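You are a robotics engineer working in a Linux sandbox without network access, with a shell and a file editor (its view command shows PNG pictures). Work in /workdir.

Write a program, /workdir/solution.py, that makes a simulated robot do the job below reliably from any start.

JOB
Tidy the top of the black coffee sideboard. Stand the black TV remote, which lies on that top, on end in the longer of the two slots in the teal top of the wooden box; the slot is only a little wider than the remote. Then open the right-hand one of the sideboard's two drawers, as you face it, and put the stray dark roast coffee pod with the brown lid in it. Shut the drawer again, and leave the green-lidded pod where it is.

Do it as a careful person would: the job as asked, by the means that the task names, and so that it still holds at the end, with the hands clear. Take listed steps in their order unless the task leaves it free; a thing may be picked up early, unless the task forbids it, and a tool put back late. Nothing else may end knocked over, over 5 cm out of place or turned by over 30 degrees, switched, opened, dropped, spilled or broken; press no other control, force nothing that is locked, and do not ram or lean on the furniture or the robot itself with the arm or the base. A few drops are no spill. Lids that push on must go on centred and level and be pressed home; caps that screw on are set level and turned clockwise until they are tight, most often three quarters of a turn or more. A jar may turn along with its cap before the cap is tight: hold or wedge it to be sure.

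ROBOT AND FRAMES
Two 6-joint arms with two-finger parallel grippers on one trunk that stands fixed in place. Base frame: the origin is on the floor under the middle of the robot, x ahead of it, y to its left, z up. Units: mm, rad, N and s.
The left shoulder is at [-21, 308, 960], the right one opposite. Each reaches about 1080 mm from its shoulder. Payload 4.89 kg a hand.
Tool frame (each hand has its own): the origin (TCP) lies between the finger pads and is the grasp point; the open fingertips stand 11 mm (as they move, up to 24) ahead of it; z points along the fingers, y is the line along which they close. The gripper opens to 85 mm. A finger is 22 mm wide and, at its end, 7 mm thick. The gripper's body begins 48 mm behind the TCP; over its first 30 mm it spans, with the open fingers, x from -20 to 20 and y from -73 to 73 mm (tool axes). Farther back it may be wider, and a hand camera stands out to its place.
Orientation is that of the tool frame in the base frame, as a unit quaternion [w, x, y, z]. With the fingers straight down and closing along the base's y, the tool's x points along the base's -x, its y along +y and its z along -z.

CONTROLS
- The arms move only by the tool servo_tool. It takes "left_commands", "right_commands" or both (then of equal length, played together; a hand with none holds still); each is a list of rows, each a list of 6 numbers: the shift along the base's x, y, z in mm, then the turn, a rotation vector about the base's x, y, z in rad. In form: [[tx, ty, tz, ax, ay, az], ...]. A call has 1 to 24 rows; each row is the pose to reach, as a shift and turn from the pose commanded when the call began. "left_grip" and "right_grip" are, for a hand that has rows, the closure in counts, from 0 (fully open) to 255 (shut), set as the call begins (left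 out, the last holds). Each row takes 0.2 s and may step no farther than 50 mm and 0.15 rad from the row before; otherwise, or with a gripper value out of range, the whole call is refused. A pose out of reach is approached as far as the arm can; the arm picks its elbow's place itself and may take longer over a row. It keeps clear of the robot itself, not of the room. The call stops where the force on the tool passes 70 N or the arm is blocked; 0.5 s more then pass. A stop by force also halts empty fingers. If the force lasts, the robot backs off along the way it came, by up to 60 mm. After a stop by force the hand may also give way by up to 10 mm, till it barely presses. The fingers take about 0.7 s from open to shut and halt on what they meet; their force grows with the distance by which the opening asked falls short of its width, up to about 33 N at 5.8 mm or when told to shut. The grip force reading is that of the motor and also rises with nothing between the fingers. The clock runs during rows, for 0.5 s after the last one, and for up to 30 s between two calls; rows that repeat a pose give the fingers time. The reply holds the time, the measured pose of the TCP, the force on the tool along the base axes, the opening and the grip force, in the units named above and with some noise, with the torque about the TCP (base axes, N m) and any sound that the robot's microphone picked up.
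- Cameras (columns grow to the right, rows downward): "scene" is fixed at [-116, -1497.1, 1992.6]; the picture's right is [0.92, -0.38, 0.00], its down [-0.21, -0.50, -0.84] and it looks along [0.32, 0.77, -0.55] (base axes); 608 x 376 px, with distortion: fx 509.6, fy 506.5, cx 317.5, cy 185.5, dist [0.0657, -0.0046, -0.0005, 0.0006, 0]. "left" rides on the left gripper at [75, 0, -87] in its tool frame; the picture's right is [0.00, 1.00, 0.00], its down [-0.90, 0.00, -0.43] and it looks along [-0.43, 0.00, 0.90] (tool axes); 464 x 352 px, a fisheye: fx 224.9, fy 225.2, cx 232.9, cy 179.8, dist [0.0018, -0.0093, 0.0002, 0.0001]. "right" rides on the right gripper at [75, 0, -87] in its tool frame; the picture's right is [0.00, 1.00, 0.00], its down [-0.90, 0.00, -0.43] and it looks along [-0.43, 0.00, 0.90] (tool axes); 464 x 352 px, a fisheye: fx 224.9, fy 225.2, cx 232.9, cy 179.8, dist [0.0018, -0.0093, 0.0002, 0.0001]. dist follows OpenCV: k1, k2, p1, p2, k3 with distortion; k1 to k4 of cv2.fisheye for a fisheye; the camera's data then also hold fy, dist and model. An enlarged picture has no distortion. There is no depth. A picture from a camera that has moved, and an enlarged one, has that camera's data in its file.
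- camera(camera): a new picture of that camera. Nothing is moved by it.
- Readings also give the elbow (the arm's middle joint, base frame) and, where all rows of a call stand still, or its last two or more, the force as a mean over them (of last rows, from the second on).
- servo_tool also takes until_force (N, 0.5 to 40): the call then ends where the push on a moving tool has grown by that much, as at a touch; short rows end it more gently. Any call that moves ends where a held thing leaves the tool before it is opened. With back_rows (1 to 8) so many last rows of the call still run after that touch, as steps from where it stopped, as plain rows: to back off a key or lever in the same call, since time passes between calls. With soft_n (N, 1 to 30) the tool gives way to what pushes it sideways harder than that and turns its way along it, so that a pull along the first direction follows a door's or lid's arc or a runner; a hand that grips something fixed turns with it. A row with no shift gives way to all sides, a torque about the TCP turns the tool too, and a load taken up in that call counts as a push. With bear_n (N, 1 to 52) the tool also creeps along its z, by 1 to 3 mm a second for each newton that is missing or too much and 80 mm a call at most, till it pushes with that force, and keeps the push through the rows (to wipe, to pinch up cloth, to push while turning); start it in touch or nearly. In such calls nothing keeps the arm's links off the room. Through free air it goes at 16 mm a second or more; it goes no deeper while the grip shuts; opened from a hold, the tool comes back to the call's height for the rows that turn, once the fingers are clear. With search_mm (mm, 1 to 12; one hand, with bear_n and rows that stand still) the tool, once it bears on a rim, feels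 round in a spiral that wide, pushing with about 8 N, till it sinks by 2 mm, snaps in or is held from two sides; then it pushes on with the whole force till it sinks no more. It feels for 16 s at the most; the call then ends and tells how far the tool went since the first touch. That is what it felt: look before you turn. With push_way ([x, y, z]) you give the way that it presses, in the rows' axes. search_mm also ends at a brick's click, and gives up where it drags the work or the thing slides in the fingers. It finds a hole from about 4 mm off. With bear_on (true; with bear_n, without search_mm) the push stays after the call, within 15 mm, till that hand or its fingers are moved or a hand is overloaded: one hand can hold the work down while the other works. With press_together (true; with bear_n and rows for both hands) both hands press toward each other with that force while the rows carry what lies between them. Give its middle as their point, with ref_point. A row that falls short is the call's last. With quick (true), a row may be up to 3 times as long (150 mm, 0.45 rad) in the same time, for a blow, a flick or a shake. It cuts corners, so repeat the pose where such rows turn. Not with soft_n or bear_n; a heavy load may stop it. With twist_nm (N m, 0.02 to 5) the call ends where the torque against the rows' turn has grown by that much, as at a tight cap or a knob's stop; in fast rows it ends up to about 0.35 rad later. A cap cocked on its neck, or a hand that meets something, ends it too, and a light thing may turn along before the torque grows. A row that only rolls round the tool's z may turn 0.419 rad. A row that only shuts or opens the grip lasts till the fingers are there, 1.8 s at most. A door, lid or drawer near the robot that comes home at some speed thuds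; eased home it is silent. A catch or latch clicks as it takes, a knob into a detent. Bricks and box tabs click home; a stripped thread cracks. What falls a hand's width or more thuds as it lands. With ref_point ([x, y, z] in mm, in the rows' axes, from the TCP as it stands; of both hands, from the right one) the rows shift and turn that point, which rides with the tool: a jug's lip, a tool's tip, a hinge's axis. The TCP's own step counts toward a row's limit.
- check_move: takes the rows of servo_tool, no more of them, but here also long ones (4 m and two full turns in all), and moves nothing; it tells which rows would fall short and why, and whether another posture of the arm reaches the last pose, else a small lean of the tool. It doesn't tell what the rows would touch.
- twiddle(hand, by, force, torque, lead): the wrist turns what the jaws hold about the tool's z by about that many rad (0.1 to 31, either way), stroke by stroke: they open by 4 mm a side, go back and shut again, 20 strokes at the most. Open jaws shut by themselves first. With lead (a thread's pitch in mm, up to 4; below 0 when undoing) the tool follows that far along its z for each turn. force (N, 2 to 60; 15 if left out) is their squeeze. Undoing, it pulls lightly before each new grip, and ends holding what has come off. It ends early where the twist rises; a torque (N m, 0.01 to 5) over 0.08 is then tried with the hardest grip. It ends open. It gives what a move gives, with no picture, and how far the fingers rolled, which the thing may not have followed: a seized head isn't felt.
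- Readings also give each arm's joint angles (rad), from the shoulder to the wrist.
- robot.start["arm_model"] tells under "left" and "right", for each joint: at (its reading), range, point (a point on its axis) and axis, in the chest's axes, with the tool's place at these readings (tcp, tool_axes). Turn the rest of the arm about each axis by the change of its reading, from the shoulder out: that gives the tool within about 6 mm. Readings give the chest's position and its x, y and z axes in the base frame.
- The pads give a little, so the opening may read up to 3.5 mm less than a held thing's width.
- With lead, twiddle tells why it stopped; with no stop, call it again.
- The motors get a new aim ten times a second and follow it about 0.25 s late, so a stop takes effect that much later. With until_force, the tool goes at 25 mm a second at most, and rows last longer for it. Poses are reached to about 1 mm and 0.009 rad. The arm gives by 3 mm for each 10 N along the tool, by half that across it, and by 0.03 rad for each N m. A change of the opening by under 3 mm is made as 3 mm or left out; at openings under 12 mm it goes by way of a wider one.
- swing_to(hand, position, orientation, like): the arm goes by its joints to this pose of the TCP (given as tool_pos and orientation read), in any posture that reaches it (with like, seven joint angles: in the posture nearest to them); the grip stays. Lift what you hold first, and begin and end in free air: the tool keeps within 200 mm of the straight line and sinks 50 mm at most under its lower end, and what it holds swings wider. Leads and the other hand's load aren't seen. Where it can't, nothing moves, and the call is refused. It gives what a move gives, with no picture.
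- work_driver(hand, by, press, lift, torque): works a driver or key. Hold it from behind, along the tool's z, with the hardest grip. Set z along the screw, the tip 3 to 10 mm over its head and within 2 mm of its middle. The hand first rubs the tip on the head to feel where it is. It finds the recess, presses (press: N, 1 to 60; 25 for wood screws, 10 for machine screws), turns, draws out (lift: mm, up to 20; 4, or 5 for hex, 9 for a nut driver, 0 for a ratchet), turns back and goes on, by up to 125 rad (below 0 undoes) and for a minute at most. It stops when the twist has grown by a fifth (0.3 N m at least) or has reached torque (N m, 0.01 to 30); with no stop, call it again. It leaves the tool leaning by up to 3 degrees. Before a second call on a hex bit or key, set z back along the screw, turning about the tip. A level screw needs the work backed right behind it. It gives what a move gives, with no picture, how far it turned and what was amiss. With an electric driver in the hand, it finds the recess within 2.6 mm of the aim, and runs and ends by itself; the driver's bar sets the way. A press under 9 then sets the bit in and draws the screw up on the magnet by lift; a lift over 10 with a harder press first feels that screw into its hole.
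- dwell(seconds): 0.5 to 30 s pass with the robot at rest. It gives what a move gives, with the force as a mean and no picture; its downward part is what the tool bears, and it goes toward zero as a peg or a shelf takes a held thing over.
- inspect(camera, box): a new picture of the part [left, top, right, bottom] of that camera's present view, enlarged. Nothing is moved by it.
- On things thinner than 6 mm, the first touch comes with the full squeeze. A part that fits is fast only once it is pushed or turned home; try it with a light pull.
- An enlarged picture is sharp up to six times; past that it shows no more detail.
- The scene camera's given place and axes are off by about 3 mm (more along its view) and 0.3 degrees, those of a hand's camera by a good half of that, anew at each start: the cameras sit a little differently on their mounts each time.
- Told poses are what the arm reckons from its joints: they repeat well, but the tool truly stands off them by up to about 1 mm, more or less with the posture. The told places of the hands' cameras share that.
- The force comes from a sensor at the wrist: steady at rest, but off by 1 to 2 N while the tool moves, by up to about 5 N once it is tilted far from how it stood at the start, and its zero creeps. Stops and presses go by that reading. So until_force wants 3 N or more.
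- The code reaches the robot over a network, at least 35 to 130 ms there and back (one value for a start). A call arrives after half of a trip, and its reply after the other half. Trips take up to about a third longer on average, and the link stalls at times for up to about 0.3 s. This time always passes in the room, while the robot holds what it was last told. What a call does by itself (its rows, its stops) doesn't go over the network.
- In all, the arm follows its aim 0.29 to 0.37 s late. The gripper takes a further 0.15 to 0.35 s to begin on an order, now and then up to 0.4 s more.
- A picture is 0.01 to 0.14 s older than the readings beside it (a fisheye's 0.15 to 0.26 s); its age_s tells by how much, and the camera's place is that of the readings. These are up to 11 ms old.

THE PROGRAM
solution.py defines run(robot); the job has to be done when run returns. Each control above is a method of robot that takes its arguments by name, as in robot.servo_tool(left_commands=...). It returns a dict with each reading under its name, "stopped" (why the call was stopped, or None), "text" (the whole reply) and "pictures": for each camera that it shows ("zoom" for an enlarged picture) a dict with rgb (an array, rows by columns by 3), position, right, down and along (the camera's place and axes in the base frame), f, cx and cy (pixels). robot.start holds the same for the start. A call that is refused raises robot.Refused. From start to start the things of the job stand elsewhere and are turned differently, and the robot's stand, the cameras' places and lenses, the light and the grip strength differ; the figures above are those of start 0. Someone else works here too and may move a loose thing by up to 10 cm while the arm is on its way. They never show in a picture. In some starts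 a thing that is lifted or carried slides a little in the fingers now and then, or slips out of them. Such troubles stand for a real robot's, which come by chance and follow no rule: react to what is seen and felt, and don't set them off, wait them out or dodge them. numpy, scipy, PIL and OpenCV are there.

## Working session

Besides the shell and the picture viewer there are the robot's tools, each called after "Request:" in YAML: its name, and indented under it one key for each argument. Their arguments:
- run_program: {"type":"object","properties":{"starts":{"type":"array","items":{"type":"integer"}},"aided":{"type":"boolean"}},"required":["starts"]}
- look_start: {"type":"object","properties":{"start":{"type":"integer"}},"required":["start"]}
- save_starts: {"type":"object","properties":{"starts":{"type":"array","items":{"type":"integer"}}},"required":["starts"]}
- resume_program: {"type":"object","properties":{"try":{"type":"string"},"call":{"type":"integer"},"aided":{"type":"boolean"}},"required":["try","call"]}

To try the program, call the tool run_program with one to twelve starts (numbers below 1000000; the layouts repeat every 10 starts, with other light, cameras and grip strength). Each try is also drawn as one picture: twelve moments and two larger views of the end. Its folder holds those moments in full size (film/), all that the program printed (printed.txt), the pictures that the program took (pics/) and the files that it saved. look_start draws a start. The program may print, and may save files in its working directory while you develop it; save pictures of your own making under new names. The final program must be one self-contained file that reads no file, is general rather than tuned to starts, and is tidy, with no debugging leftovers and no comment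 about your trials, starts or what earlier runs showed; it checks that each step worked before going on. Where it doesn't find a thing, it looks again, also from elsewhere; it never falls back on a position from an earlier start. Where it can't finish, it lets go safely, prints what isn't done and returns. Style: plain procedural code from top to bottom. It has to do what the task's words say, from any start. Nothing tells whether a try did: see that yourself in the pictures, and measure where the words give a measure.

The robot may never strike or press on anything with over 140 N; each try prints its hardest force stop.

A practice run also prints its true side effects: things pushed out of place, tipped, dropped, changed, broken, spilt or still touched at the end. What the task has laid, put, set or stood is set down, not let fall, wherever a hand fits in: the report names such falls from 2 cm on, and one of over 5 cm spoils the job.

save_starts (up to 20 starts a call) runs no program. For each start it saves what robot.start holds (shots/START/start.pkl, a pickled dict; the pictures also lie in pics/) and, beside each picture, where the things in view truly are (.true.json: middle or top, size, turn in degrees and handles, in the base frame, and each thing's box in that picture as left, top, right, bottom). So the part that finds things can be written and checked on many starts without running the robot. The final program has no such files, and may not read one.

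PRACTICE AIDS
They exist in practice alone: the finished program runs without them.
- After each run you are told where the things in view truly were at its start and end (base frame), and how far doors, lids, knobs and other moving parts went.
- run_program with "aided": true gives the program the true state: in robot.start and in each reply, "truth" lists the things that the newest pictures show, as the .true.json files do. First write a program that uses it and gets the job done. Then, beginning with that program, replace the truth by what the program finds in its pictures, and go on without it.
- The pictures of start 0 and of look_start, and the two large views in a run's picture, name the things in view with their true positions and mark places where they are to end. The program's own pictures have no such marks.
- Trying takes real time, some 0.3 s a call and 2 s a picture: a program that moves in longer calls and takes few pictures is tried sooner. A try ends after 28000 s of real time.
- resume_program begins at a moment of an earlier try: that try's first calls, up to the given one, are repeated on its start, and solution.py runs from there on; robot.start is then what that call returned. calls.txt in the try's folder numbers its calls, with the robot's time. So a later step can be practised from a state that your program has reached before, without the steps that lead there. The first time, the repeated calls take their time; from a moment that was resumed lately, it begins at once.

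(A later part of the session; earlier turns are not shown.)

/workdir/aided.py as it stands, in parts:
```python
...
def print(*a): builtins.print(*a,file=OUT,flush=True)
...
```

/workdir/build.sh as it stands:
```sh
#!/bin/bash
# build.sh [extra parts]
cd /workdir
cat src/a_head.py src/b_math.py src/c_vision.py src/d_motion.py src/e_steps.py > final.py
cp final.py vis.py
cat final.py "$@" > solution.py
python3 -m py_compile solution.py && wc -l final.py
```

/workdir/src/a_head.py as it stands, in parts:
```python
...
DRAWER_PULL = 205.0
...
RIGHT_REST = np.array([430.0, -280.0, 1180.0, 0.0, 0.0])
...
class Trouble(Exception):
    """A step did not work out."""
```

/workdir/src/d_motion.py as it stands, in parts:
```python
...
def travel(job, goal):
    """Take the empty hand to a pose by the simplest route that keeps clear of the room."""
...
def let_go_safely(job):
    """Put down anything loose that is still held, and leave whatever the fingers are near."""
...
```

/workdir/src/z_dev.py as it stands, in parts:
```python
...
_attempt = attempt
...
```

```bash
cd /workdir && cat src/a_head.py src/b_math.py src/d_motion.py
```

```text
"""Tidy the coffee sideboard: remote into the long slot, stray pod into the right-hand drawer.

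The right arm does the work and finds everything with its hand camera. Lengths are in mm and
angles in degrees. A hand pose is [x, y, z, yaw, tilt]: the fingers always close along a level
line; at tilt 0 they point down, at tilt 90 they point along the yaw with the camera below.
"""
from contextlib import suppress
from functools import partial
from itertools import chain, permutations, product
from types import SimpleNamespace

import cv2
import numpy as np
from numpy.linalg import norm
from scipy.spatial.transform import Rotation

UP = np.array([0.0, 0.0, 1.0])

# Sizes of the things.
REMOTE_LENGTH, REMOTE_WIDTH, REMOTE_THICKNESS = 170.0, 46.0, 17.0
POWER_ALONG, PLUS_ALONG, MINUS_ALONG = 55.0, 15.6, -11.6  # the keys' marks, from the remote's middle
MARK_ABOVE, MARK_SIZE, POWER_KEY_SIZE = 11.0, 10.5, 18.3
BOX_LENGTH, BOX_WIDTH, BOX_HEIGHT, SLOT_DEPTH = 200.0, 110.0, 77.0, 71.0
POD_SIZE, POD_HEIGHT = 49.0, 42.0
KNOB_SIZE, KNOB_SPACING, KNOB_BELOW_TOP = 30.0, 420.0, 105.0

COLOUR_BLEED = 1.2  # how far a colour spreads past an edge in a close picture
TEAL_TINT = np.array([0.48, 1.0, 0.915])  # red, green and blue of the box's top; pictures are balanced to it

# Blocks to keep clear of, by two corners (inward, left, up) from the right-hand drawer's knob.
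SIDEBOARD = [((22, -260, -815), (444, 680, 105))]
FIXTURES = [((457, -1000, -815), (600, 1000, 1000)),  # wall
            ((217, 15, 105), (364, 295, 365)),        # brewer
            ((72, 15, 250), (317, 165, 403)),         # its head
            ((89, 15, 105), (217, 165, 132)),         # its drip tray
            ((422, -28, 105), (457, 12, 270))]        # its plug
DRAWER = [((24, -205, -80), (42, 205, 66)),           # front
          ((42, -180, -60), (52, 180, 46)),           # front wall
          ((42, -195, -60), (300, -167, 46)),         # right side
          ((42, 167, -60), (300, 195, 46)),           # left side
          ((122, -180, -44), (300, 180, -2))]         # rows of pods
DRAWER_FLOOR = ((52, -167, -44), (240, 167, -44))     # as far as it shows when open
DRAWER_PULL = 205.0

# The hands.
LEFT_REST = np.array([410.0, 190.0, 1200.0, 0.0, 0.0])
RIGHT_REST = np.array([430.0, -280.0, 1180.0, 0.0, 0.0])
YAW_LIMIT = 166.0
OPENING = 70.0
FINGER_REACH = 21.2  # of the fingertips beyond the TCP, when closed on the remote or the pod
HAND_BALLS = np.array(  # x, y, z and radius, in the tool frame, of balls that cover the open hand
    [(x, side * y, z, radius) for x in (-7, 7) for side in (-1, 1) for y, z, radius in
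     ((39, 11, 5), (39, 1, 5), (39, -9, 5), (42, -19, 8), (54, -32, 13), (56, -56, 13), (56, -88, 14), (20, -68, 20))]
    + [(81, 0, -98, 26), (55, 0, -120, 18), (-36, 0, -96, 27), (-36, 0, -112, 27)]
    + [(0, 0, z, 40) for z in range(-115, -180, -20)] + [(0, 0, z, 46) for z in range(-190, -275, -20)])


class Trouble(Exception):
    """A step did not work out."""


# ---------------------------------------------------------------- geometry

def unit(vector):
    return vector / norm(vector)


def turn(yaw):
    return Rotation.from_euler('z', yaw, degrees=True).as_matrix()


def attitude(yaw, tilt):
    """The tool's axes as columns."""
    return Rotation.from_euler('ZY', [yaw, 180 - tilt], degrees=True).as_matrix()


def angle(rise, run):
    return np.degrees(np.arctan2(rise, run))


def pose(place, yaw, tilt):
    return np.r_[place, yaw, tilt]


def shifted(hand, shift):
    return hand + np.r_[shift, 0, 0]


def beside(thing, inward, left, up):
    """A point given in the level axes of a thing that has a place and a yaw."""
    return thing.place + turn(thing.yaw) @ [inward, left, up]


def seen_from(thing, points):
    """The reverse of beside: how far inward, left and up of the thing the points lie."""
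    return (points - thing.place) @ turn(thing.yaw)


def block(thing, low, high):
    """A block, or a level area, between two corners given beside a thing."""
    low, high = np.array(low), np.array(high)
    return SimpleNamespace(place=beside(thing, *(low + high) / 2), yaw=thing.yaw, half=(high - low) / 2)


def distance_to(solid, points):
    """How far the points lie outside a block; below zero inside it."""
    over = np.abs(seen_from(solid, points)) - solid.half
    return norm(np.maximum(over, 0), axis=-1) + np.minimum(over.max(axis=-1), 0)


def path(poses, step):
    """Poses along the straight legs between the given ones, at most step mm and 7 degrees apart."""
    between = []
    for begin, end in zip(poses, poses[1:]):
        count = max(norm((end - begin)[:3]) / step, norm((end - begin)[3:]) / 7, 1)
        between.extend(np.linspace(begin, end, int(np.ceil(count)) + 1)[1:])
    return between


# ---------------------------------------------------------------- moving the hand

def tool_axes(job, side='right'):
    w, x, y, z = job.reading[side + '_orientation']
    return Rotation.from_quat([x, y, z, w]).as_matrix()


def present_pose(job, side='right'):
    axes = tool_axes(job, side)
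    yaw = angle(-axes[0, 1], axes[1, 1])
    ahead, _, up = axes[:, 2] @ turn(yaw)
    return pose(job.reading[side + '_tool_pos'], yaw, angle(ahead, -up))


def servo(job, goals, step, side='right', **options):
    """Pass through the poses in straight lines; tells why the hand stopped on the way, if it did."""
    poses = path([present_pose(job, side), *goals], step)
    for first in range(0, len(poses), 24):
        place, axes = present_pose(job, side)[:3], tool_axes(job, side)
        rows = [np.r_[hand[:3] - place, Rotation.from_matrix(attitude(*hand[3:]) @ axes.T).as_rotvec()].tolist()
                for hand in poses[first:first + 24]]
        job.reading = job.robot.servo_tool(**{side + '_commands': rows}, **options)
        if job.reading['stopped']:
            return job.reading['stopped']
    return None


def move(job, *goals, step=30, side='right'):
    """A move through free air."""
    stopped = servo(job, goals, step, side)
    if stopped or norm(present_pose(job, side) - goals[-1]) > 15:
        raise Trouble(stopped or 'the hand fell short of its goal')


def clearance(job, poses, ignoring=()):
    """The least gap between the hand, at any of the poses, and the things in the room."""
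    poses = np.array(poses)
    axes = Rotation.from_euler('ZY', poses[:, 3:] * [1, -1] + [0, 180], degrees=True).as_matrix()
    centres = poses[:, None, :3] + HAND_BALLS[:, :3] @ axes.transpose(0, 2, 1)
    return min(((distance_to(solid, centres) - HAND_BALLS[:, 3]).min()
                for name, solids in job.room.items() if name not in ignoring for solid in solids), default=np.inf)


def travel(job, goal):
    """Take the empty hand to a pose by the simplest route that keeps clear of the room."""
    begin = present_pose(job)
    raised = [shifted(hand, max(RIGHT_REST[2] - hand[2], 0) * UP) for hand in (begin, goal)]
    resting = [pose(RIGHT_REST[:3], *hand[3:]) for hand in (begin, goal)]
    routes = [[goal], [*raised, goal], [*resting, goal], [raised[0], *resting, raised[1], goal]]
    move(job, *max(routes, key=lambda route: min(clearance(job, path([begin, *route], 15)), 15)), step=40)


def look(job):
    """A picture from the hand at rest, with the colour cast taken out."""
    job.reading = job.robot.dwell(seconds=0.5)
    picture = job.robot.camera(camera='right')['pictures']['right']
    return {**picture, 'rgb': np.clip(picture['rgb'] * job.gains, 0, 255).astype(np.float32)}


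def search(job, vantages, see):
    """Look from one vantage after the other till see finds something in the picture."""
    for vantage in vantages:
        travel(job, vantage)
        found = see(look(job))
        if found is not None:
            return found
    return None


def vantages_beside(thing, *views):
    """Hand poses for views given as (inward, left, up, yaw, tilt) beside a thing."""
    return [pose(beside(thing, *view[:3]), thing.yaw + view[3], view[4]) for view in views]


# ---------------------------------------------------------------- gripping

def grip(job, opening):
    job.asked = opening
    job.reading = job.robot.servo_tool(right_commands=[[0.0] * 6], right_grip=round(255 * (1 - opening / 85)))


def holding(job):
    return job.asked < OPENING and job.reading['right_opening'] > job.asked + 2


def check_grip(job):
    if not holding(job):
        raise Trouble('it slipped out of the fingers')


def close_on(job, grasp, width, opening):
    """Feel down to a grasp and ask for the opening; the fingers have to halt at about the width."""
    servo(job, [grasp], 6, until_force=8)
    if norm(present_pose(job) - grasp) > 8:
        raise Trouble('the fingers met something on their way')
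    grip(job, opening)
    if not holding(job) or abs(job.reading['right_opening'] - width) > 8:
        raise Trouble('the fingers did not close on it')


def hover_over(job, thing, see, grasps, rate):
    """Come down over a loose thing in two stages, looking at each, and follow it if it has moved.

    Returns the thing as last seen and the best of its grasps.
    """
    grip(job, OPENING)
    height = None
    for _ in range(7):
        if height is None:
            height, aim = 90, max(grasps(thing), key=partial(rate, thing))
        if clearance(job, [aim], ignoring=('sideboard', 'pod')) < -3:
            raise Trouble('there is no room for the hand')
        travel(job, shifted(aim, height * UP))
        thing = see(look(job))
        if thing is None:
            break
        former, aim = aim, min(grasps(thing), key=lambda grasp: norm(grasp - aim))
        if norm(aim - former) > 10:
            height = None
        elif height > 30:
            height = 30
        else:
            return thing, aim
    raise Trouble('it is no longer where it was seen')


def set_down(job, goal):
    """Lower what is held till a touch is felt twice at one height; tells how far above the goal that is."""
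    servo(job, [shifted(goal, 14 * UP)], 6, until_force=6)
    before = np.inf
    check_grip(job)
    while servo(job, [shifted(goal, -15 * UP)], 1, until_force=4):
        check_grip(job)
        above = present_pose(job)[2] - goal[2]
        if before - above < 1.5:
            return above
        before = above
    return np.inf


def release(job):
    """Open the fingers and draw them back."""
    grip(job, OPENING)
    move(job, shifted(present_pose(job), 40 * UP - 50 * tool_axes(job)[:, 2]), step=15)


def let_go_safely(job):
    """Put down anything loose that is still held, and leave whatever the fingers are near."""
    job.reading = job.robot.dwell(seconds=1)
    if holding(job) and job.reading['right_opening'] > KNOB_SIZE + 4:
        servo(job, [shifted(present_pose(job), -220 * UP)], 4, until_force=5)
    if present_pose(job)[2] < RIGHT_REST[2] - 50 or job.asked < OPENING:
        release(job)
```

```bash
cd /workdir && cat src/e_steps.py
```

```text
# ---------------------------------------------------------------- getting to know the room

def measure_box(job, box):
    """Look at the box from above the place where it was last seen, and note where it stands."""
    vantages = vantages_beside(box, (70, 0, 140, 0, 0), (40, -20, 180, 0, 0), (0, 0, 200, 0, 0))
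    job.box = search(job, vantages, see_box) or box
    job.room['box'] = [block(job.box, (-BOX_WIDTH / 2, -BOX_LENGTH / 2, -BOX_HEIGHT), (BOX_WIDTH / 2, BOX_LENGTH / 2, 0))]


def find_box(job):
    box = search(job, [shifted(RIGHT_REST, shift) for shift in ((0, 0, 0), (40, -120, 0), (-30, 120, 0))], see_box)
    if box is None:
        raise Trouble('the box is not to be seen')
    measure_box(job, box)
    job.top = job.box.place[2] - BOX_HEIGHT
    job.gains = job.gains * TEAL_TINT * job.box.colour[1] / job.box.colour


def place_sideboard(job, front):
    job.front = front
    job.room['sideboard'] = [block(front, *corners) for corners in SIDEBOARD]
    job.room['fixtures'] = [block(front, *corners) for corners in FIXTURES]
    place_drawer(job, front.place)


def place_drawer(job, knob):
    job.out = -seen_from(job.front, knob)[0]
    job.drawer = SimpleNamespace(place=beside(job.front, -job.out, 0, 0), yaw=job.front.yaw)
    job.room['drawer'] = [block(job.drawer, *corners) for corners in DRAWER]


def survey(job):
    """Move the left hand aside; find the box, the right-hand drawer and the stray pod."""
    move(job, LEFT_REST, side='left')
    find_box(job)
    travel(job, RIGHT_REST)
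    vantages = vantages_beside(job.box, (-250, 240, 20, 15, 25), (-270, 280, 0, 10, 35), (-240, 160, 50, 30, 25))
    front = search(job, vantages, lambda picture: see_drawers(picture, job.top - KNOB_BELOW_TOP))
    if front is None:
        raise Trouble('the knobs of the drawers are not to be seen')
    place_sideboard(job, front)
    place_sideboard(job, SimpleNamespace(place=find_knob(job), yaw=front.yaw))
    find_pod(job)


# ---------------------------------------------------------------- the remote

def hold_of(hand, remote):
    """How the remote sits in the hand: its free end in the tool frame, and the hand's tilt when it is level."""
    axes = attitude(*hand[3:])
    way = remote.axis @ axes
    way *= np.sign(way[0])
    foot = (remote.place - hand[:3]) @ axes + REMOTE_LENGTH / 2 * way
    return SimpleNamespace(foot=foot * [1, 0, 1], tilt=angle(-way[2], way[0]))


def measure_hold(job, hold):
    """The hold as the camera shows it now; the former one if the keys don't show."""
    remote = see_remote(look(job), facing=-tool_axes(job)[:, 2])
    check_grip(job)
    return hold if remote is None else hold_of(present_pose(job), remote)


def carrying(hold, foot, yaw, incline):
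    """The hand's pose with the remote's free end at foot and its other end raised by incline."""
    return pose(foot - attitude(yaw, incline + hold.tilt) @ hold.foot, yaw, incline + hold.tilt)


def seated(job, hold, inward=0, left=0):
    return carrying(hold, beside(job.box.slot, 1.5 + inward, left, -SLOT_DEPTH), job.box.yaw, 90)


def behind_box(job, hold, yaw, lift, incline):
    """The hand's pose with the remote over the free part of the top, where it can be turned round."""
    middle = beside(job.box.slot, 162, 0, REMOTE_THICKNESS / 2 + lift - BOX_HEIGHT)
    return carrying(hold, middle - REMOTE_LENGTH / 2 * turn(yaw)[:, 0], yaw, incline)


def turning(job, hold, yaw, final_yaw, lift):
    return [behind_box(job, hold, between, lift, max(-hold.tilt, 0)) for between in np.linspace(yaw, final_yaw, 7)]


def remote_grasps(remote):
    """Grasps across the remote near either end, with the other end on the camera's side."""
    grasps = []
    for way, reach, lean in product((remote.axis, -remote.axis), (35, 40), (0, -10, -20, 10)):
        yaw, incline = angle(way[1], way[0]), angle(way[2], norm(way[:2]))
        face = -attitude(yaw, incline)[:, 2]
        sine, cosine = np.sin(np.radians(lean)), np.cos(np.radians(lean))
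        above = FINGER_REACH * cosine + 11 * abs(sine) + 2.5 - REMOTE_THICKNESS / 2
        grasps.append(pose(remote.place + (reach - 14 * sine) * way + above * face, yaw, incline + lean))
    return grasps


def rate_remote_grasp(job, remote, grasp):
    """Room for the hand counts first, at the remote and at the slot; then an upright hand."""
    if abs(grasp[3]) > YAW_LIMIT:
        return -np.inf
    hold = hold_of(grasp, remote)
    taking = clearance(job, path([shifted(grasp, 90 * UP), grasp], 30), ignoring=('sideboard', 'remote'))
    standing = clearance(job, [seated(job, hold)], ignoring=('remote',))
    power_key_up = remote.axis @ turn(grasp[3])[:, 0] > 0
    return min(taking, 20) + 0.5 * np.clip(standing, 0, 15) - 0.2 * abs(hold.tilt) - 0.1 * hold.foot[0] + 2 * power_key_up


def find_remote(job):
    """Look for the remote's keys, then for its back; returns the remote and the way to see it."""
    vantages = vantages_beside(job.box.slot, (150, 0, 135, 0, 0), (150, 0, 170, -90, 0), (150, -20, 170, 90, 0),
                               (80, 50, 200, 0, 0), (40, -30, 200, 0, 0), (-120, 0, 200, 0, 0))
    top = block(job.front, (10, -310, KNOB_BELOW_TOP), (465, 15, KNOB_BELOW_TOP))
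    for see in (see_remote, partial(see_remote_back, area=top)):
        remote = search(job, vantages, see)
        if remote is not None:
            return remote, see
    raise Trouble('the remote is not to be seen')


def pick_remote(job):
    """Take the remote and turn it square to the box; returns the hold and its height over the top."""
    remote, see = find_remote(job)
    job.room['remote'] = []
    remote, grasp = hover_over(job, remote, see, remote_grasps, partial(rate_remote_grasp, job))
    close_on(job, grasp, REMOTE_WIDTH, 30)
    job.room['remote'] = [block(job.box.slot, (-15, -25, 0), (15, 25, REMOTE_LENGTH - SLOT_DEPTH + 4))]
    hold = measure_hold(job, hold_of(grasp, remote))
    flat_behind_box = remote.place[2] < job.top + 22 and seen_from(job.box, remote.place)[0] > BOX_WIDTH / 2 + 15
    lift = 20 if flat_behind_box else BOX_HEIGHT + 35
    move(job, shifted(grasp, lift * UP), *turning(job, hold, grasp[3], job.box.yaw, lift), step=20)
    return measure_hold(job, hold), lift


def fits(job, hold):
    return clearance(job, [seated(job, hold)], ignoring=('remote',)) > 2


def lower_into_slot(job, hold):
    """From above the slot, feel the remote down to its floor; tells whether it got there.

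    Any touch well below the teal is the floor: it comes early if the remote has slid down in the fingers.
    """
    for offset in ((0, 0), (0, 0), (6, 0), (-6, 0), (0, 8), (0, -8)):
        hold = measure_hold(job, hold)
        if not fits(job, hold):
            break
        seat = seated(job, hold, *offset)
        move(job, np.r_[seat[:2], present_pose(job)[2], seat[3:]])
        if set_down(job, seat) < SLOT_DEPTH - 15:
            return True
        move(job, shifted(seat, max(present_pose(job)[2] - seat[2] + 25, SLOT_DEPTH + 25) * UP), step=10)
    return False


def lay_remote_down(job, hold, lift):
    yaw = max(job.box.yaw + np.array([0, 90, -90]),
              key=lambda yaw: min(clearance(job, [behind_box(job, hold, yaw, 0, 0)], ignoring=('sideboard',)), 20))
    move(job, *turning(job, hold, job.box.yaw, yaw, lift), behind_box(job, hold, yaw, 20, 0), step=20)
    set_down(job, behind_box(job, hold, yaw, 0, 0))
    release(job)


def remote_stands(job):
    """Whether the remote sticks up out of the slot: then it hides the teal behind it, but only from the front."""
    before, behind = (block(job.box.slot, (inward, -12, 0), (inward + 16, 12, 0)) for inward in (-45, 29))
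    from_front, from_back = vantages_beside(job.box.slot, (-65, 0, 190, 0, 0), (135, 0, 190, 0, 0))
    travel(job, from_front)
    picture = look(job)
    if teal(level_view(picture, before)[0]).mean() < 0.5 or teal(level_view(picture, behind)[0]).mean() > 0.5:
        return False
    travel(job, from_back)
    return teal(level_view(look(job), behind)[0]).mean() > 0.5


def stand_remote(job):
    if job.room.get('remote') and remote_stands(job):
        return
    measure_box(job, job.box)
    hold, lift = pick_remote(job)
    if fits(job, hold):
        # The remote leans back till it is over the slot, so that it would fall on its back if it slipped.
        lowest = REMOTE_THICKNESS / 2 + lift - BOX_HEIGHT
        raising = [carrying(hold, beside(job.box.slot, inward, 0, max(up, lowest)), job.box.yaw, incline)
                   for inward, up, incline in ((80, -48, 35), (80, 35, 62), (0, 32, 90))]
        move(job, *raising, step=20)
        if lower_into_slot(job, hold):
            release(job)
            if not remote_stands(job):
                raise Trouble('it does not show in the slot')
            return
        move(job, *raising[::-1], step=20)
    lay_remote_down(job, hold, lift)
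    raise Trouble('it would not go into the slot')


# ---------------------------------------------------------------- the drawer

def knob_grasp(job):
    return pose(beside(job.drawer, -5, 0, 7), job.front.yaw, 35)


def find_knob(job):
    """Look at the right-hand knob from close by, and note how far its drawer stands out."""
    for _ in range(3):
        expected = job.out
        vantages = vantages_beside(job.drawer, (-30, 0, 97, 0, 35), (-50, 0, 130, 0, 35), (-40, -50, 110, 15, 40))
        knob = search(job, vantages, lambda picture: see_knob(picture, job.front, expected))
        if knob is None:
            break
        place_drawer(job, knob)
        if abs(job.out - expected) < 15:
            return knob
    raise Trouble('the knob is not to be seen')


def take_knob(job):
    grip(job, OPENING)
    find_knob(job)
    close_on(job, knob_grasp(job), KNOB_SIZE, 15)


def slide_drawer(job, out, step, **options):
    grasp = shifted(knob_grasp(job), (job.out - out) * turn(job.front.yaw)[:, 0])
    servo(job, [grasp], step, **options)


def leave_knob(job):
    """Let go of the knob and look where it has stayed."""
    place_drawer(job, present_pose(job)[:3] + job.drawer.place - knob_grasp(job)[:3])
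    grip(job, OPENING)
    move(job, shifted(present_pose(job), turn(job.front.yaw) @ [-25, 0, 90]))
    find_knob(job)


def open_drawer(job):
    take_knob(job)
    slide_drawer(job, DRAWER_PULL, 10, soft_n=6)
    leave_knob(job)
    if job.out < DRAWER_PULL - 15:
        raise Trouble('it did not come out far enough')


def shut_drawer(job):
    take_knob(job)
    if job.out > 15:
        slide_drawer(job, 15, 10, soft_n=6)
    slide_drawer(job, -15, 1, until_force=15)
    leave_knob(job)
    if job.out > 4:
        raise Trouble('it still stands out')


# ---------------------------------------------------------------- the pod

def see_pod(job, picture, area):
    """The stray pod in a level area; a toppled one counts only once it has been in the hand."""
    pods = chain(see_upright_pods(picture, area), see_toppled_pods(picture, area) if job.pod_taken else ())
    solids = job.room['fixtures'] + job.room['box']
    return next((pod for pod in pods if all(distance_to(solid, pod.place + 10 * UP) > 5 for solid in solids)), None)


def see_pod_on_top(job, picture):
    return see_pod(job, picture, block(job.front, (5, -270, KNOB_BELOW_TOP), (444, 330, KNOB_BELOW_TOP)))


def find_pod(job):
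    vantages = vantages_beside(job.front, (30, -70, 310, 0, 0), (0, -160, 340, 0, 10), (-40, 60, 320, 0, 10),
                               (200, -100, 360, 0, 0), (330, -140, 340, 0, 0))
    pod = search(job, vantages, partial(see_pod_on_top, job))
    job.room['pod'] = [] if pod is None else [
        block(SimpleNamespace(place=pod.place, yaw=0), (-22, -22, 0), (22, 22, POD_HEIGHT))]
    return pod


def drawer_vantages(job):
    return vantages_beside(job.drawer, (140, 0, 190, 0, 0), (140, -90, 210, 0, 0), (140, 80, 210, 0, 0))


def pod_in_drawer(job):
    floor = block(job.drawer, *DRAWER_FLOOR)
    floor.half += (15, 15, 0)
    return search(job, drawer_vantages(job), lambda picture: see_pod(job, picture, floor)) is not None


def pod_grasps(pod):
    above = POD_HEIGHT + 3 if pod.upright else FINGER_REACH + 12
    return [pose(pod.place + above * UP, yaw, tilt)
            for yaw, tilt in product(range(-150, 151, 10), (0, -10, 10, -20, 20))]


def pod_placing(job, spot, pod, grasp):
    """The hand's pose with the pod down on the spot, and the room that the hand has there."""
    placings = [pose(spot + grasp[:3] - pod.place, job.front.yaw + yaw, grasp[4]) for yaw in (0, 165)]
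    rooms = [clearance(job, path([shifted(hand, 90 * UP), hand], 30), ignoring=('pod',)) for hand in placings]
    return max(zip(placings, rooms), key=lambda pair: min(pair[1], 12) - 0.02 * abs(pair[0][3] - grasp[3]))


def pod_exit(job, grasp):
    """The hand's pose once the pod has been drawn off the top's front edge."""
    return shifted(grasp, turn(job.front.yaw) @ [-55 - seen_from(job.front, grasp[:3])[0], 0, 20])


def rate_pod_grasp(job, spot, pod, grasp):
    """Room for the hand counts first, on the top and in the drawer; then an upright hand and little turning."""
    route = [shifted(grasp, 90 * UP), grasp, shifted(grasp, 20 * UP), pod_exit(job, grasp)]
    taking = clearance(job, path(route, 30), ignoring=('sideboard', 'pod'))
    placing, room = pod_placing(job, spot, pod, grasp)
    return (min(taking, room + 8, 20) - 0.2 * abs(grasp[4])
            - 0.01 * abs(grasp[3]) - 0.02 * abs(placing[3] - grasp[3]))


def lower_into_drawer(job, placing):
    """Feel the pod down to the drawer's floor, shifting it if it meets something; tells whether it got there."""
    for inward in (0, 8, -8, 16):
        seat = shifted(placing, inward * turn(job.front.yaw)[:, 0])
        move(job, shifted(seat, 110 * UP), step=20)
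        if set_down(job, seat) < 18:
            return True
        move(job, shifted(seat, 110 * UP), step=10)
    return False


def stow_pod(job):
    if job.out < DRAWER_PULL - 15:
        raise Trouble('the drawer is not open')
    if job.pod_taken and pod_in_drawer(job):
        return
    spot = search(job, drawer_vantages(job), partial(see_free_spot, floor=block(job.drawer, *DRAWER_FLOOR)))
    pod = find_pod(job)
    if pod is None or spot is None:
        raise Trouble('the pod is not to be seen' if pod is None else 'the drawer has no room for it')
    pod, grasp = hover_over(job, pod, partial(see_pod_on_top, job), pod_grasps, partial(rate_pod_grasp, job, spot))
    job.pod_taken, job.room['pod'] = True, []
    width = POD_SIZE if pod.upright else POD_HEIGHT
    close_on(job, grasp, width, width - 7)
    leaving = [shifted(grasp, 20 * UP), pod_exit(job, grasp)]
    move(job, *leaving, step=20)
    if not lower_into_drawer(job, pod_placing(job, spot, pod, grasp)[0]):
        move(job, *leaving[::-1], step=20)
        set_down(job, grasp)
        release(job)
        raise Trouble('it would not go down to the floor of the drawer')
    release(job)
    if not pod_in_drawer(job):
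        raise Trouble('it does not show in the drawer')


# ---------------------------------------------------------------- the job

def attempt(job, step, tries, task):
    """Try a step till it has worked; say so if it hasn't."""
    for _ in range(tries):
        try:
            step(job)
            return True
        except (Trouble, job.robot.Refused) as trouble:
            reason = trouble
        with suppress(Trouble, job.robot.Refused):
            let_go_safely(job)
    print(f'Not done: {task} ({reason}).')
    return False


def run(robot):
    job = SimpleNamespace(robot=robot, reading=robot.start, asked=85, gains=1.0, room={}, pod_taken=False)
    if not attempt(job, survey, 2, 'the whole job'):
        return
    attempt(job, stand_remote, 15, 'stand the remote in the slot')
    attempt(job, open_drawer, 3, 'open the right-hand drawer')
    attempt(job, stow_pod, 10, 'put the pod in the drawer')
    if job.out > 4:
        attempt(job, shut_drawer, 3, 'shut the drawer')
    attempt(job, lambda job: travel(job, RIGHT_REST), 2, 'take the hand clear')
```

```bash
cd /workdir && cat src/c_vision.py
```

```text
# ---------------------------------------------------------------- pictures

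def camera_axes(picture):
    return np.array([picture['right'], picture['down'], picture['along']])


def fisheye_stretch(picture, off_axis):
    return 1 + sum(k * off_axis ** (2 * n + 2) for n, k in enumerate(picture['dist']))


def rays(picture, pixels):
    """Unit directions in the base frame through pixels of a hand camera's picture."""
    flat = (np.reshape(pixels, (-1, 2)) - [picture['cx'], picture['cy']]) / [picture['f'], picture['fy']]
    radius = np.maximum(norm(flat, axis=1), 1e-9)
    off_axis = radius
    for _ in range(5):
        off_axis = radius / fisheye_stretch(picture, off_axis)
    return np.c_[flat * (np.sin(off_axis) / radius)[:, None], np.cos(off_axis)] @ camera_axes(picture)


def project(picture, points):
    """Pixels at which points of the base frame show."""
    local = (points - picture['position']) @ camera_axes(picture).T
    radius = np.maximum(norm(local[..., :2], axis=-1), 1e-9)
    off_axis = np.arctan2(radius, local[..., 2])
    flat = local[..., :2] * (off_axis * fisheye_stretch(picture, off_axis) / radius)[..., None]
    return flat * [picture['f'], picture['fy']] + [picture['cx'], picture['cy']]


def on_level(picture, pixels, height):
    """Points where the pixels' rays meet a level plane."""
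    ways = rays(picture, pixels)
    return picture['position'] + ways * (height - picture['position'][2]) / np.minimum(ways[:, 2:], -0.02)


def level_view(picture, area, above=0):
    """The plane at some height over a level area, at 1 mm a pixel: its colours and its points."""
    inward, left = np.mgrid[-area.half[0]:area.half[0], -area.half[1]:area.half[1]]
    points = area.place + np.dstack([inward, left, 0 * left + above]) @ turn(area.yaw).T
    where = project(picture, points).astype(np.float32)
    return cv2.remap(picture['rgb'], where, None, cv2.INTER_LINEAR), points


def channels(rgb):
    return cv2.split(cv2.GaussianBlur(rgb.astype(np.float32), (0, 0), 0.7))


def disc(size):
    size = int(size) // 2 * 2 + 1
    return cv2.getStructuringElement(cv2.MORPH_ELLIPSE, (size, size))


def morph(image, operation, size):
    return cv2.morphologyEx(image.astype(np.float32), operation, disc(size))


def mean_under(image, stencil):
    """For each pixel, the image's mean under the stencil that is centred there."""
    return cv2.filter2D(image.astype(np.float32), -1, stencil / stencil.sum(), borderType=cv2.BORDER_CONSTANT)


def outlines(mask, least_area):
    """Outer outlines of a mask's patches, largest first."""
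    found = cv2.findContours(mask.astype(np.uint8), cv2.RETR_EXTERNAL, cv2.CHAIN_APPROX_NONE)[0]
    return sorted((c for c in found if cv2.contourArea(c) >= least_area), key=cv2.contourArea, reverse=True)


def filled(outline, shape):
    return cv2.drawContours(np.zeros(shape[:2], np.uint8), [outline], -1, 1, -1) > 0


def diameter(outline):
    return 2 * cv2.minEnclosingCircle(outline)[1] + 1


def roundness(outline):
    return cv2.contourArea(outline) / (np.pi / 4 * (diameter(outline) - 1) ** 2)


def centre_of(weights):
    sums = cv2.moments(weights.astype(np.float32))
    return np.array([sums['m10'], sums['m01']]) / max(sums['m00'], 1e-9)


def rectangle(points):
    """Middle, length, width and yaw of the smallest level rectangle round the points."""
    (x, y), (first, second), yaw = cv2.minAreaRect(points[:, :2].astype(np.float32))
    if first < second:
        first, second, yaw = second, first, yaw + 90
    return np.array([x, y, points[0, 2]]), first, second, yaw


# ---------------------------------------------------------------- finding things in a picture

def teal(rgb):
    red, green, blue = channels(rgb)
    return (green - red > 0.25 * green) & (blue > 0.7 * green) & (blue < 1.2 * green) & (green > 60)


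def see_box(picture):
    """The middle of the box's top and of its longer slot, with the yaw across them, and the top's colour."""
    mask = teal(picture['rgb'])
    eye = picture['position']
    for outline in outlines(mask, 600):
        length = rectangle(on_level(picture, outline, eye[2] - 100))[1]
        height = eye[2] - 100 * (BOX_LENGTH + 2 * COLOUR_BLEED) / length
        middle, _, width, yaw = rectangle(on_level(picture, outline, height))
        slots = [rectangle(on_level(picture, hole, height))
                 for hole in outlines(filled(outline, mask.shape) & ~mask, 40)[:2]]
        if abs(width - BOX_WIDTH) < 12 and len(slots) == 2:
            across = yaw % 180 - 90
            long_slot = SimpleNamespace(place=max(slots, key=lambda slot: slot[1])[0], yaw=across)
            colour = np.median(picture['rgb'][filled(outline, mask.shape) & mask], axis=0)
            return SimpleNamespace(place=middle, yaw=across, slot=long_slot, colour=colour)
    return None


def white_marks(whiteness, key_size):
    """Centre and size of each bright mark on a dark ground that is no larger than a key."""
    bright = morph(whiteness, cv2.MORPH_TOPHAT, 1.3 * key_size)
    peak = morph(bright, cv2.MORPH_DILATE, key_size)
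    marks = []
    for outline in outlines((bright > 0.5 * peak) & (peak > 60), 0.03 * key_size ** 2):
        near = morph(filled(outline, bright.shape), cv2.MORPH_DILATE, 3)
        marks.append((centre_of(near * np.maximum(bright - 0.25 * peak, 0)), diameter(outline)))
    return marks


def see_remote(picture, facing=UP):
    """The remote's middle and its axis toward the red power key, from the marks on its three keys."""
    red, green, blue = channels(picture['rgb'])
    whiteness = np.minimum(green, blue)
    reddish = (red - green > np.maximum(25, 0.3 * red)) & (abs(green - blue) < 0.3 * (red - green))
    span = POWER_ALONG - MINUS_ALONG
    shares = np.array([PLUS_ALONG - MINUS_ALONG, POWER_ALONG - PLUS_ALONG]) / span
    best, least_misfit = None, 1.0
    for outline in outlines(morph(reddish, cv2.MORPH_CLOSE, 5), 20)[:8]:
        hull = cv2.convexHull(outline)
        size = diameter(hull)
        if size > 70 or roundness(hull) < 0.35:
            continue
        key = morph(filled(hull, red.shape), cv2.MORPH_ERODE, 0.15 * size) > 0
        ground, lettering = np.percentile(whiteness[key], [20, 98])
        power = centre_of(key * np.maximum(whiteness - (0.7 * ground + 0.3 * lettering), 0))
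        marks = [mark for mark in white_marks(whiteness, size) if size < norm(mark[0] - power) < 7 * size]
        for (plus, plus_size), (minus, minus_size) in permutations(marks, 2):
            # Three points on a line at known spacings fix that line in space.
            ways = rays(picture, [power, plus, minus])
            mix = np.linalg.lstsq(ways[::2].T, ways[1], rcond=None)[0]
            if mix.min() <= 0:
                continue
            ends = ways[::2] * (mix / shares)[:, None]
            points = np.array([ends[0], ways[1], ends[1]]) * span / norm(ends[0] - ends[1])
            bend = norm(shares @ points[::2] - points[1])
            sizes = norm(points, axis=1) * [size, plus_size, minus_size] / picture['f']
            misfit = norm([bend / 2, *np.log(sizes / [POWER_KEY_SIZE, MARK_SIZE, MARK_SIZE]) / [0.25, 0.4, 0.4]])
            axis = unit(points[0] - points[2])
            if misfit < least_misfit and abs(axis @ facing) < 0.9:
                face = unit(facing - (facing @ axis) * axis)
                middle = picture['position'] + points[1] - PLUS_ALONG * axis - MARK_ABOVE * face
                best, least_misfit = SimpleNamespace(place=middle, axis=axis), misfit
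    return best


def see_remote_back(picture, area):
    """The remote when it lies on its keys in a level area: a plain, dark bar that is known by its edges."""
    rgb, points = level_view(picture, area, REMOTE_THICKNESS + 2)
    red, green, blue = channels(rgb)
    down, across = np.gradient(cv2.GaussianBlur(np.log(green + blue + 20), (0, 0), 1.2))
    edges = (down + 1j * across) ** 2  # squared, so that it doesn't matter which side is the brighter
    edges /= np.abs(edges) + 0.025 ** 2
    unlike = np.maximum(np.abs(edges), (green > 110) | (red + green + blue == 0))
    grid = np.dstack(np.mgrid[-95:96, -95:96])
    best, best_score = None, 0.25
    for yaw in range(0, 180, 3):
        along, aside = np.moveaxis(grid @ turn(yaw)[:2, :2], -1, 0)
        crosswise = (edges * np.exp(-2j * np.radians(yaw))).real
        sides = [mean_under(-crosswise, (abs(aside - side * REMOTE_WIDTH / 2) < 2) & (abs(along) < 80)) for side in (-1, 1)]
        ends = mean_under(crosswise, (abs(abs(along) - REMOTE_LENGTH / 2) < 2) & (abs(aside) < 20))
        score = 0.6 * np.minimum(*sides) + 0.4 * ends - mean_under(unlike, (abs(along) < 78) & (abs(aside) < 15))
        if score.max() > best_score:
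            best_score = score.max()
            middle = points[score == best_score][0] - REMOTE_THICKNESS / 2 * UP
            best = SimpleNamespace(place=middle, axis=turn(area.yaw + yaw)[:, 0])
    return best


def ruddiness(red, green, blue):
    """About 0.35 for wood and brass, 0.5 for brown and orange, whatever the brightness."""
    return (red - green) / np.maximum(red - blue, 1)


def see_knobs(picture, height):
    """The places of round brass things of a knob's size on a dark ground, at the knobs' height."""
    red, green, blue = channels(picture['rgb'])
    brass = (red > 45) & (green > 0.5 * red) & (green < 1.02 * red) & (blue < 0.65 * red)
    knobs = []
    for outline in outlines(morph(brass, cv2.MORPH_OPEN, 3), 30):
        hull = cv2.convexHull(outline)
        inside = filled(hull, red.shape)
        place = on_level(picture, centre_of(inside), height)[0]
        size = diameter(hull) * norm(place - picture['position']) / picture['f']
        if 0.7 < size / KNOB_SIZE < 1.7 and roundness(hull) > 0.4:
            around = (morph(inside, cv2.MORPH_DILATE, 0.7 * diameter(hull)) > 0) & ~inside
            if (np.median(red[around]) < 0.5 * np.median(red[inside])
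                    and np.median(ruddiness(red, green, blue)[inside]) < 0.47):
                knobs.append(place)
    return knobs


def see_drawers(picture, height):
    """The right-hand one of the pair of knobs, and the yaw into the sideboard."""
    for right, left in permutations(see_knobs(picture, height), 2):
        yaw = angle(right[0] - left[0], left[1] - right[1])
        if abs(norm(left - right) - KNOB_SPACING) < 25 and abs(yaw) < 30:
            return SimpleNamespace(place=right, yaw=yaw)
    return None


def see_knob(picture, front, out):
    """The knob on the right-hand drawer's line of travel that is nearest to where it is expected."""
    knobs = [knob for knob in see_knobs(picture, front.place[2]) if abs(seen_from(front, knob)[1]) < 25]
    return min(knobs, key=lambda knob: abs(seen_from(front, knob)[0] + out), default=None)


def see_upright_pods(picture, area):
    """The pod that stands in a level area, known by its lid: a brown disc with bright lettering."""
    rgb, points = level_view(picture, area, POD_HEIGHT)
    red, green, blue = channels(rgb)
    brown = (red > 40) & (green > 0.4 * red) & (green < 0.72 * red) & (ruddiness(red, green, blue) > 0.41)
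    lid = morph(brown, cv2.MORPH_CLOSE, 27) > 0
    lettering = lid & (red > 1.15 * morph(red, cv2.MORPH_OPEN, 27)) & (morph(blue, cv2.MORPH_TOPHAT, 27) > 25)
    score = mean_under(lettering, disc(0.7 * POD_SIZE)) * (mean_under(lid, disc(0.85 * POD_SIZE)) > 0.95)
    if score.max() > 0.25:
        middle = points[score == score.max()][0]
        for _ in range(3):
            middle = points[lid & (norm(points - middle, axis=2) < 0.55 * POD_SIZE)].mean(axis=0)
        yield SimpleNamespace(place=middle - POD_HEIGHT * UP, upright=True)


def see_toppled_pods(picture, area):
    """Pods in a level area whose white cup shows although it is seen from steeply above."""
    rgb, points = level_view(picture, area, POD_SIZE / 2)
    red, green, blue = channels(rgb)
    white = (green > 100) & (blue > 0.68 * red) & (red > 0.85 * green)
    for outline in outlines(morph(white, cv2.MORPH_OPEN, 21), 800):
        middle = points[filled(outline, red.shape)].mean(axis=0)
        if diameter(outline) < 1.5 * POD_SIZE and unit(picture['position'] - middle)[2] > 0.8:
            yield SimpleNamespace(place=middle - POD_SIZE / 2 * UP, upright=False)


def see_free_spot(picture, floor):
    """The spot on a wooden floor that leaves the most room round a pod, if that is enough."""
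    rgb, points = level_view(picture, floor, POD_HEIGHT)
    red, green, blue = channels(rgb)
    wood = (red > green) & (blue < 0.7 * red) & (ruddiness(red, green, blue) < 0.46)
    free = np.pad(morph(wood, cv2.MORPH_CLOSE, 5), 1).astype(np.uint8)
    room = cv2.distanceTransform(free, cv2.DIST_L2, 5)[1:-1, 1:-1] - POD_SIZE / 2
    inward, left, _ = np.moveaxis(seen_from(floor, points), -1, 0)
    best = np.unravel_index(np.argmax(room - 0.06 * np.abs(left) - 0.1 * inward), room.shape)
    return points[best] - POD_HEIGHT * UP if room[best] > 4 else None
```

```bash
cd /workdir && sed -n 44,60p runs/012_start26/calls.txt; cat runs/012_start26/printed.txt | head -30; ls runs/012_start26/film; cat src/z_dev.py
```

```text
44 54.3 s servo_tool
45 56.1 s servo_tool
46 59.5 s servo_tool
47 60.6 s dwell
48 60.8 s camera
49 62.7 s servo_tool
50 63.8 s dwell
51 63.9 s camera
52 64.8 s servo_tool
53 70.0 s servo_tool
54 71.1 s dwell
55 71.2 s camera
56 75.7 s servo_tool
57 77.3 s servo_tool
58 82.2 s servo_tool
59 85.2 s servo_tool
60 86.7 s servo_tool
51 stand the it slipped out of the fingers
00_0s.png
01_12s.png
02_24s.png
03_46s.png
04_60s.png
05_70s.png
06_82s.png
07_94s.png
08_105s.png
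09_132s.png
10_153s.png
11_164s.png


# ================= development logging
import pickle, sys, traceback, time
_OUT = open('out.txt', 'w')
_LOG = []
_TRUTH = {}
def _say(*a): print(*a, file=_OUT, flush=True)
def _r(v): return np.round(np.array(v, float), 1).tolist()
def look(job):
    job.reading = job.robot.dwell(seconds=0.5)
    r = job.robot.camera(camera='right')
    f = sys._getframe(1); names = []
    while f and len(names) < 3: names.append(f.f_code.co_name); f = f.f_back
    t = r.get('truth'); t = t if isinstance(t, list) else (t or {}).get('things', [])
    _LOG.append(dict(tag='<'.join(names), pic=r['pictures']['right'], truth=t, reading={k: v for k, v in job.reading.items() if k not in ('pictures', 'truth')}))
    keep = {'tv remote': 'R', 'dark roast coffee pod': 'P'}
    _say(f"{job.reading['clock']:.0f} look{len(_LOG)-1}", '<'.join(names), np.round(present_pose(job)).astype(int).tolist(),
         *[f"{keep[x['name']]}{[int(c) for c in x['centre']]}/{x['yaw']:.0f}/{x['tilt']}" for x in t if x['name'] in keep],
         *[f"D{x['now']:.0f}" for x in t if x['name'] == 'coffee pod drawer'])
    picture = r['pictures']['right']
    return {**picture, 'rgb': np.clip(picture['rgb'] * job.gains, 0, 255).astype(np.float32)}
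_servo = servo
def servo(job, goals, step, side='right', **options):
    s = _servo(job, goals, step, side, **options)
    heard = [l for l in job.reading['text'].split('\n') if 'heard' in l]
    if s or heard or options:
        _say(f"{job.reading['clock']:.0f}   servo", sys._getframe(1).f_code.co_name, options, 'off', _r(present_pose(job, side) - goals[-1]), 'F', job.reading['right_force'], 'w', job.reading['right_opening'], (s or '')[:40], heard)
    return s
def _wrap(name, show):
    f = globals()[name]
    def g(*a, **k):
        v = f(*a, **k); _say('     ', name, show(v, *a)); return v
    globals()[name] = g
_wrap('measure_box', lambda v, job, b: (_r(job.box.slot.place), _r(job.box.yaw)))
_wrap('place_sideboard', lambda v, job, fr: (_r(fr.place), _r(fr.yaw)))
_wrap('find_knob', lambda v, job: (_r(v), _r(job.out)))
_wrap('find_pod', lambda v, job: v and (_r(v.place), v.upright))
_wrap('hover_over', lambda v, job, *a: (_r(v[0].place), _r(v[1]), 'clear', _r(clearance(job, [v[1]], ('sideboard', 'pod')))))
_wrap('measure_hold', lambda v, job, h: (_r(v.foot), _r(v.tilt), 'SAME' if v is h else ''))
_wrap('grip', lambda v, job, o: (o, job.reading['right_opening'], job.reading['right_finger_force']))
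_wrap('set_down', lambda v, *a: _r(v))
_wrap('remote_stands', lambda v, *a: v)
_wrap('pod_in_drawer', lambda v, *a: v)
_attempt = attempt
def attempt(job, step, tries, task):
    def logged(job):
        _say('STEP', task)
        try: step(job)
        except Exception as e:
            _say('TROUBLE', repr(e)[:150]); print(f"{job.reading['clock']:.0f}", task[:9], str(e)[:45] if 'left the' not in repr(e) else 'slip'); raise
    return _attempt(job, logged, tries, task)
_run = run
def run(robot):
    try: _run(robot)
    except Exception: _say(traceback.format_exc()); raise
    finally: pickle.dump(_LOG, open('log.pkl', 'wb'))
```

View /workdir/runs/012_start26/film.png

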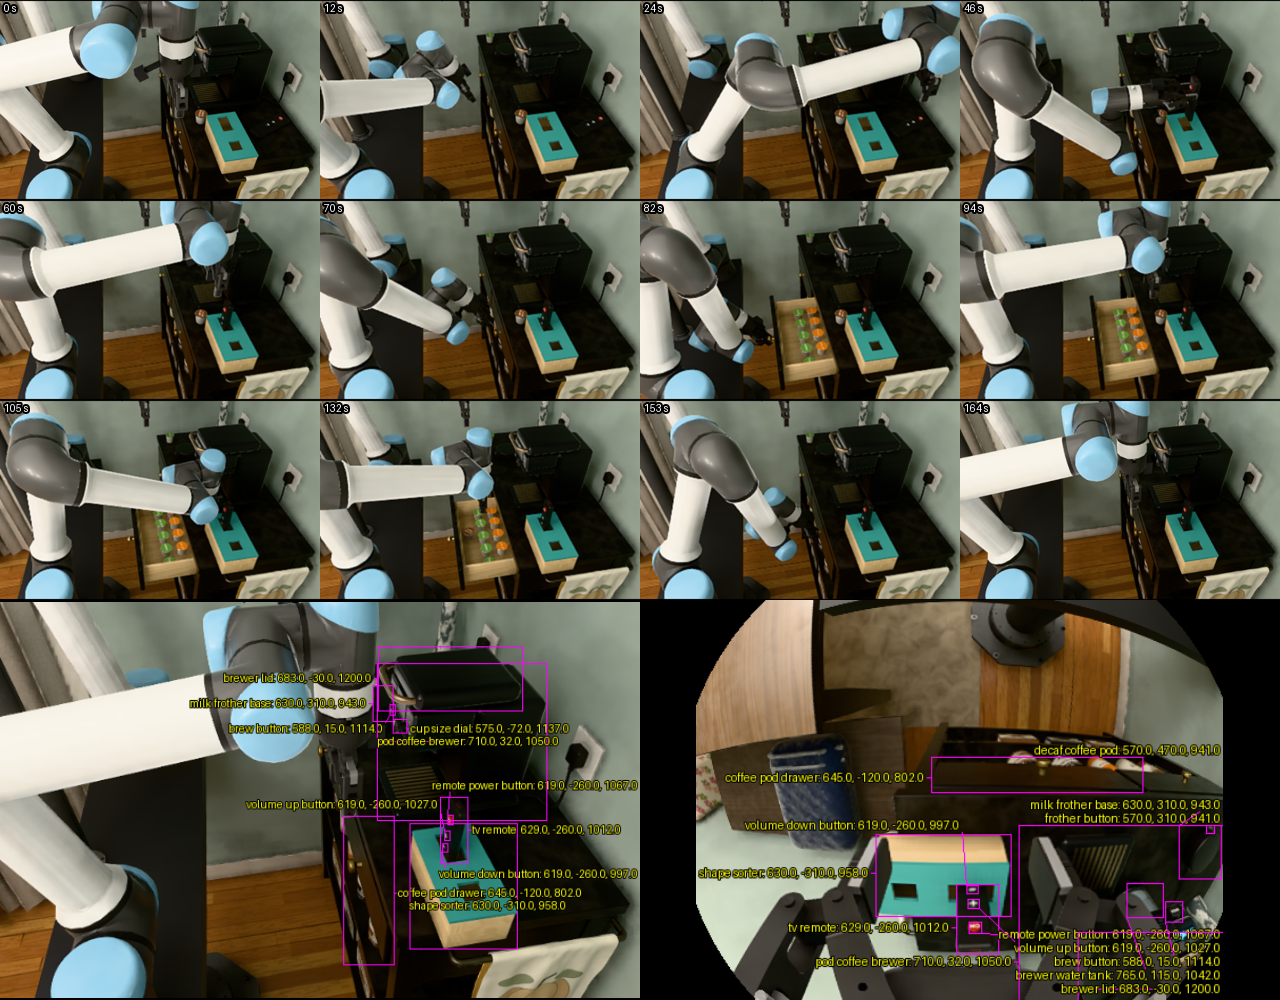

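```bash
cd /workdir && cp -r src src_bak_012 && python3 - <<'EOF'
p='src/e_steps.py'
s=open(p).read()
i=s.index('# ---------------------------------------------------------------- the job')
s=s[:i]+'''# ---------------------------------------------------------------- the job

def attempt(job, step, tries):
    """Try a step till it has worked; returns what went wrong last if it never did."""
    for _ in range(tries):
        try:
            step(job)
            return None
        except (Trouble, job.robot.Refused) as trouble:
            reason = trouble
        with suppress(Trouble, job.robot.Refused):
            let_go_safely(job)
    return reason


def run(robot):
    job = SimpleNamespace(robot=robot, reading=robot.start, asked=85, gains=1.0, room={}, out=0, pod_taken=False)
    steps = [(survey, 2, 'find the things'),
             (stand_remote, 15, 'stand the remote in the slot'),
             (open_drawer, 3, 'open the right-hand drawer'),
             (stow_pod, 10, 'put the pod in the drawer')]
    for number, (step, tries, _) in enumerate(steps):
        trouble = attempt(job, step, tries)
        if trouble is not None:
            print(f'Stopped: {trouble}. Not done:', '; '.join(task for _, _, task in steps[number:]))
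            break
    if job.out > DRAWER_SHUT and attempt(job, shut_drawer, 3) is not None:
        print('Not done: shut the drawer')
    if attempt(job, lambda job: travel(job, RIGHT_REST), 2) is not None:
        print('Not done: take the hand clear')
'''
s=s.replace("    if job.out > 4:\n        raise Trouble('it still stands out')","    if job.out > DRAWER_SHUT:\n        raise Trouble('the drawer still stands out')")
s=s.replace("    if job.out < DRAWER_PULL - 15:\n        raise Trouble('the drawer is not open')\n","")
s=s.replace("raise Trouble('it did not come out far enough')","raise Trouble('the drawer did not come out far enough')")
s=s.replace("raise Trouble('it does not show in the slot')","raise Trouble('the remote does not show in the slot')")
s=s.replace("raise Trouble('it would not go into the slot')","raise Trouble('the remote would not go into the slot')")
s=s.replace("raise Trouble('it would not go down to the floor of the drawer')","raise Trouble('the pod would not go down to the floor of the drawer')")
s=s.replace("raise Trouble('it does not show in the drawer')","raise Trouble('the pod does not show in the drawer')")
open(p,'w').write(s)
p='src/a_head.py'
s=open(p).read()
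s=s.replace("DRAWER_PULL = 205.0\n","DRAWER_PULL, DRAWER_SHUT = 205.0, 4.0                 # how far it is pulled out, and may stay out\n")
open(p,'w').write(s)
p='src/d_motion.py'
s=open(p).read()
s=s.replace("raise Trouble('it slipped out of the fingers')","raise Trouble('the thing slipped out of the fingers')")
s=s.replace("raise Trouble('the fingers did not close on it')","raise Trouble('the fingers did not close on the thing')")
s=s.replace("raise Trouble('it is no longer where it was seen')","raise Trouble('the thing is no longer where it was seen')")
open(p,'w').write(s)
p='src/z_dev.py'
s=open(p).read()
s=s.replace("def attempt(job, step, tries, task):\n","def attempt(job, step, tries):\n    task = step.__name__\n").replace("return _attempt(job, logged, tries, task)","return _attempt(job, logged, tries)")
open(p,'w').write(s)
EOF
./build.sh; python3 -m pyflakes solution.py 2>&1 | head; awk 'length>120{print FILENAME": "FNR": "length}' solution.py
python3 - <<'EOF'
import re,ast
s=open('/workdir/solution.py').read()
t=ast.parse(s)
names=[n.name for n in t.body if isinstance(n,(ast.FunctionDef,ast.ClassDef))]
for n in t.body:
    if isinstance(n,ast.Assign):
        names+= [x.id for x in ast.walk(n.targets[0]) if isinstance(x,ast.Name)]
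    if isinstance(n,(ast.Import,ast.ImportFrom)):
        names+= [a.asname or a.name for a in n.names]
print([n for n in names if len(re.findall(r'\b'+n+r'\b',s))<2])
EOF
```

```text
910 final.py
python3.13: No module named pyflakes
solution.py: 297: 124
solution.py: 544: 122
solution.py: 640: 122
[]
```

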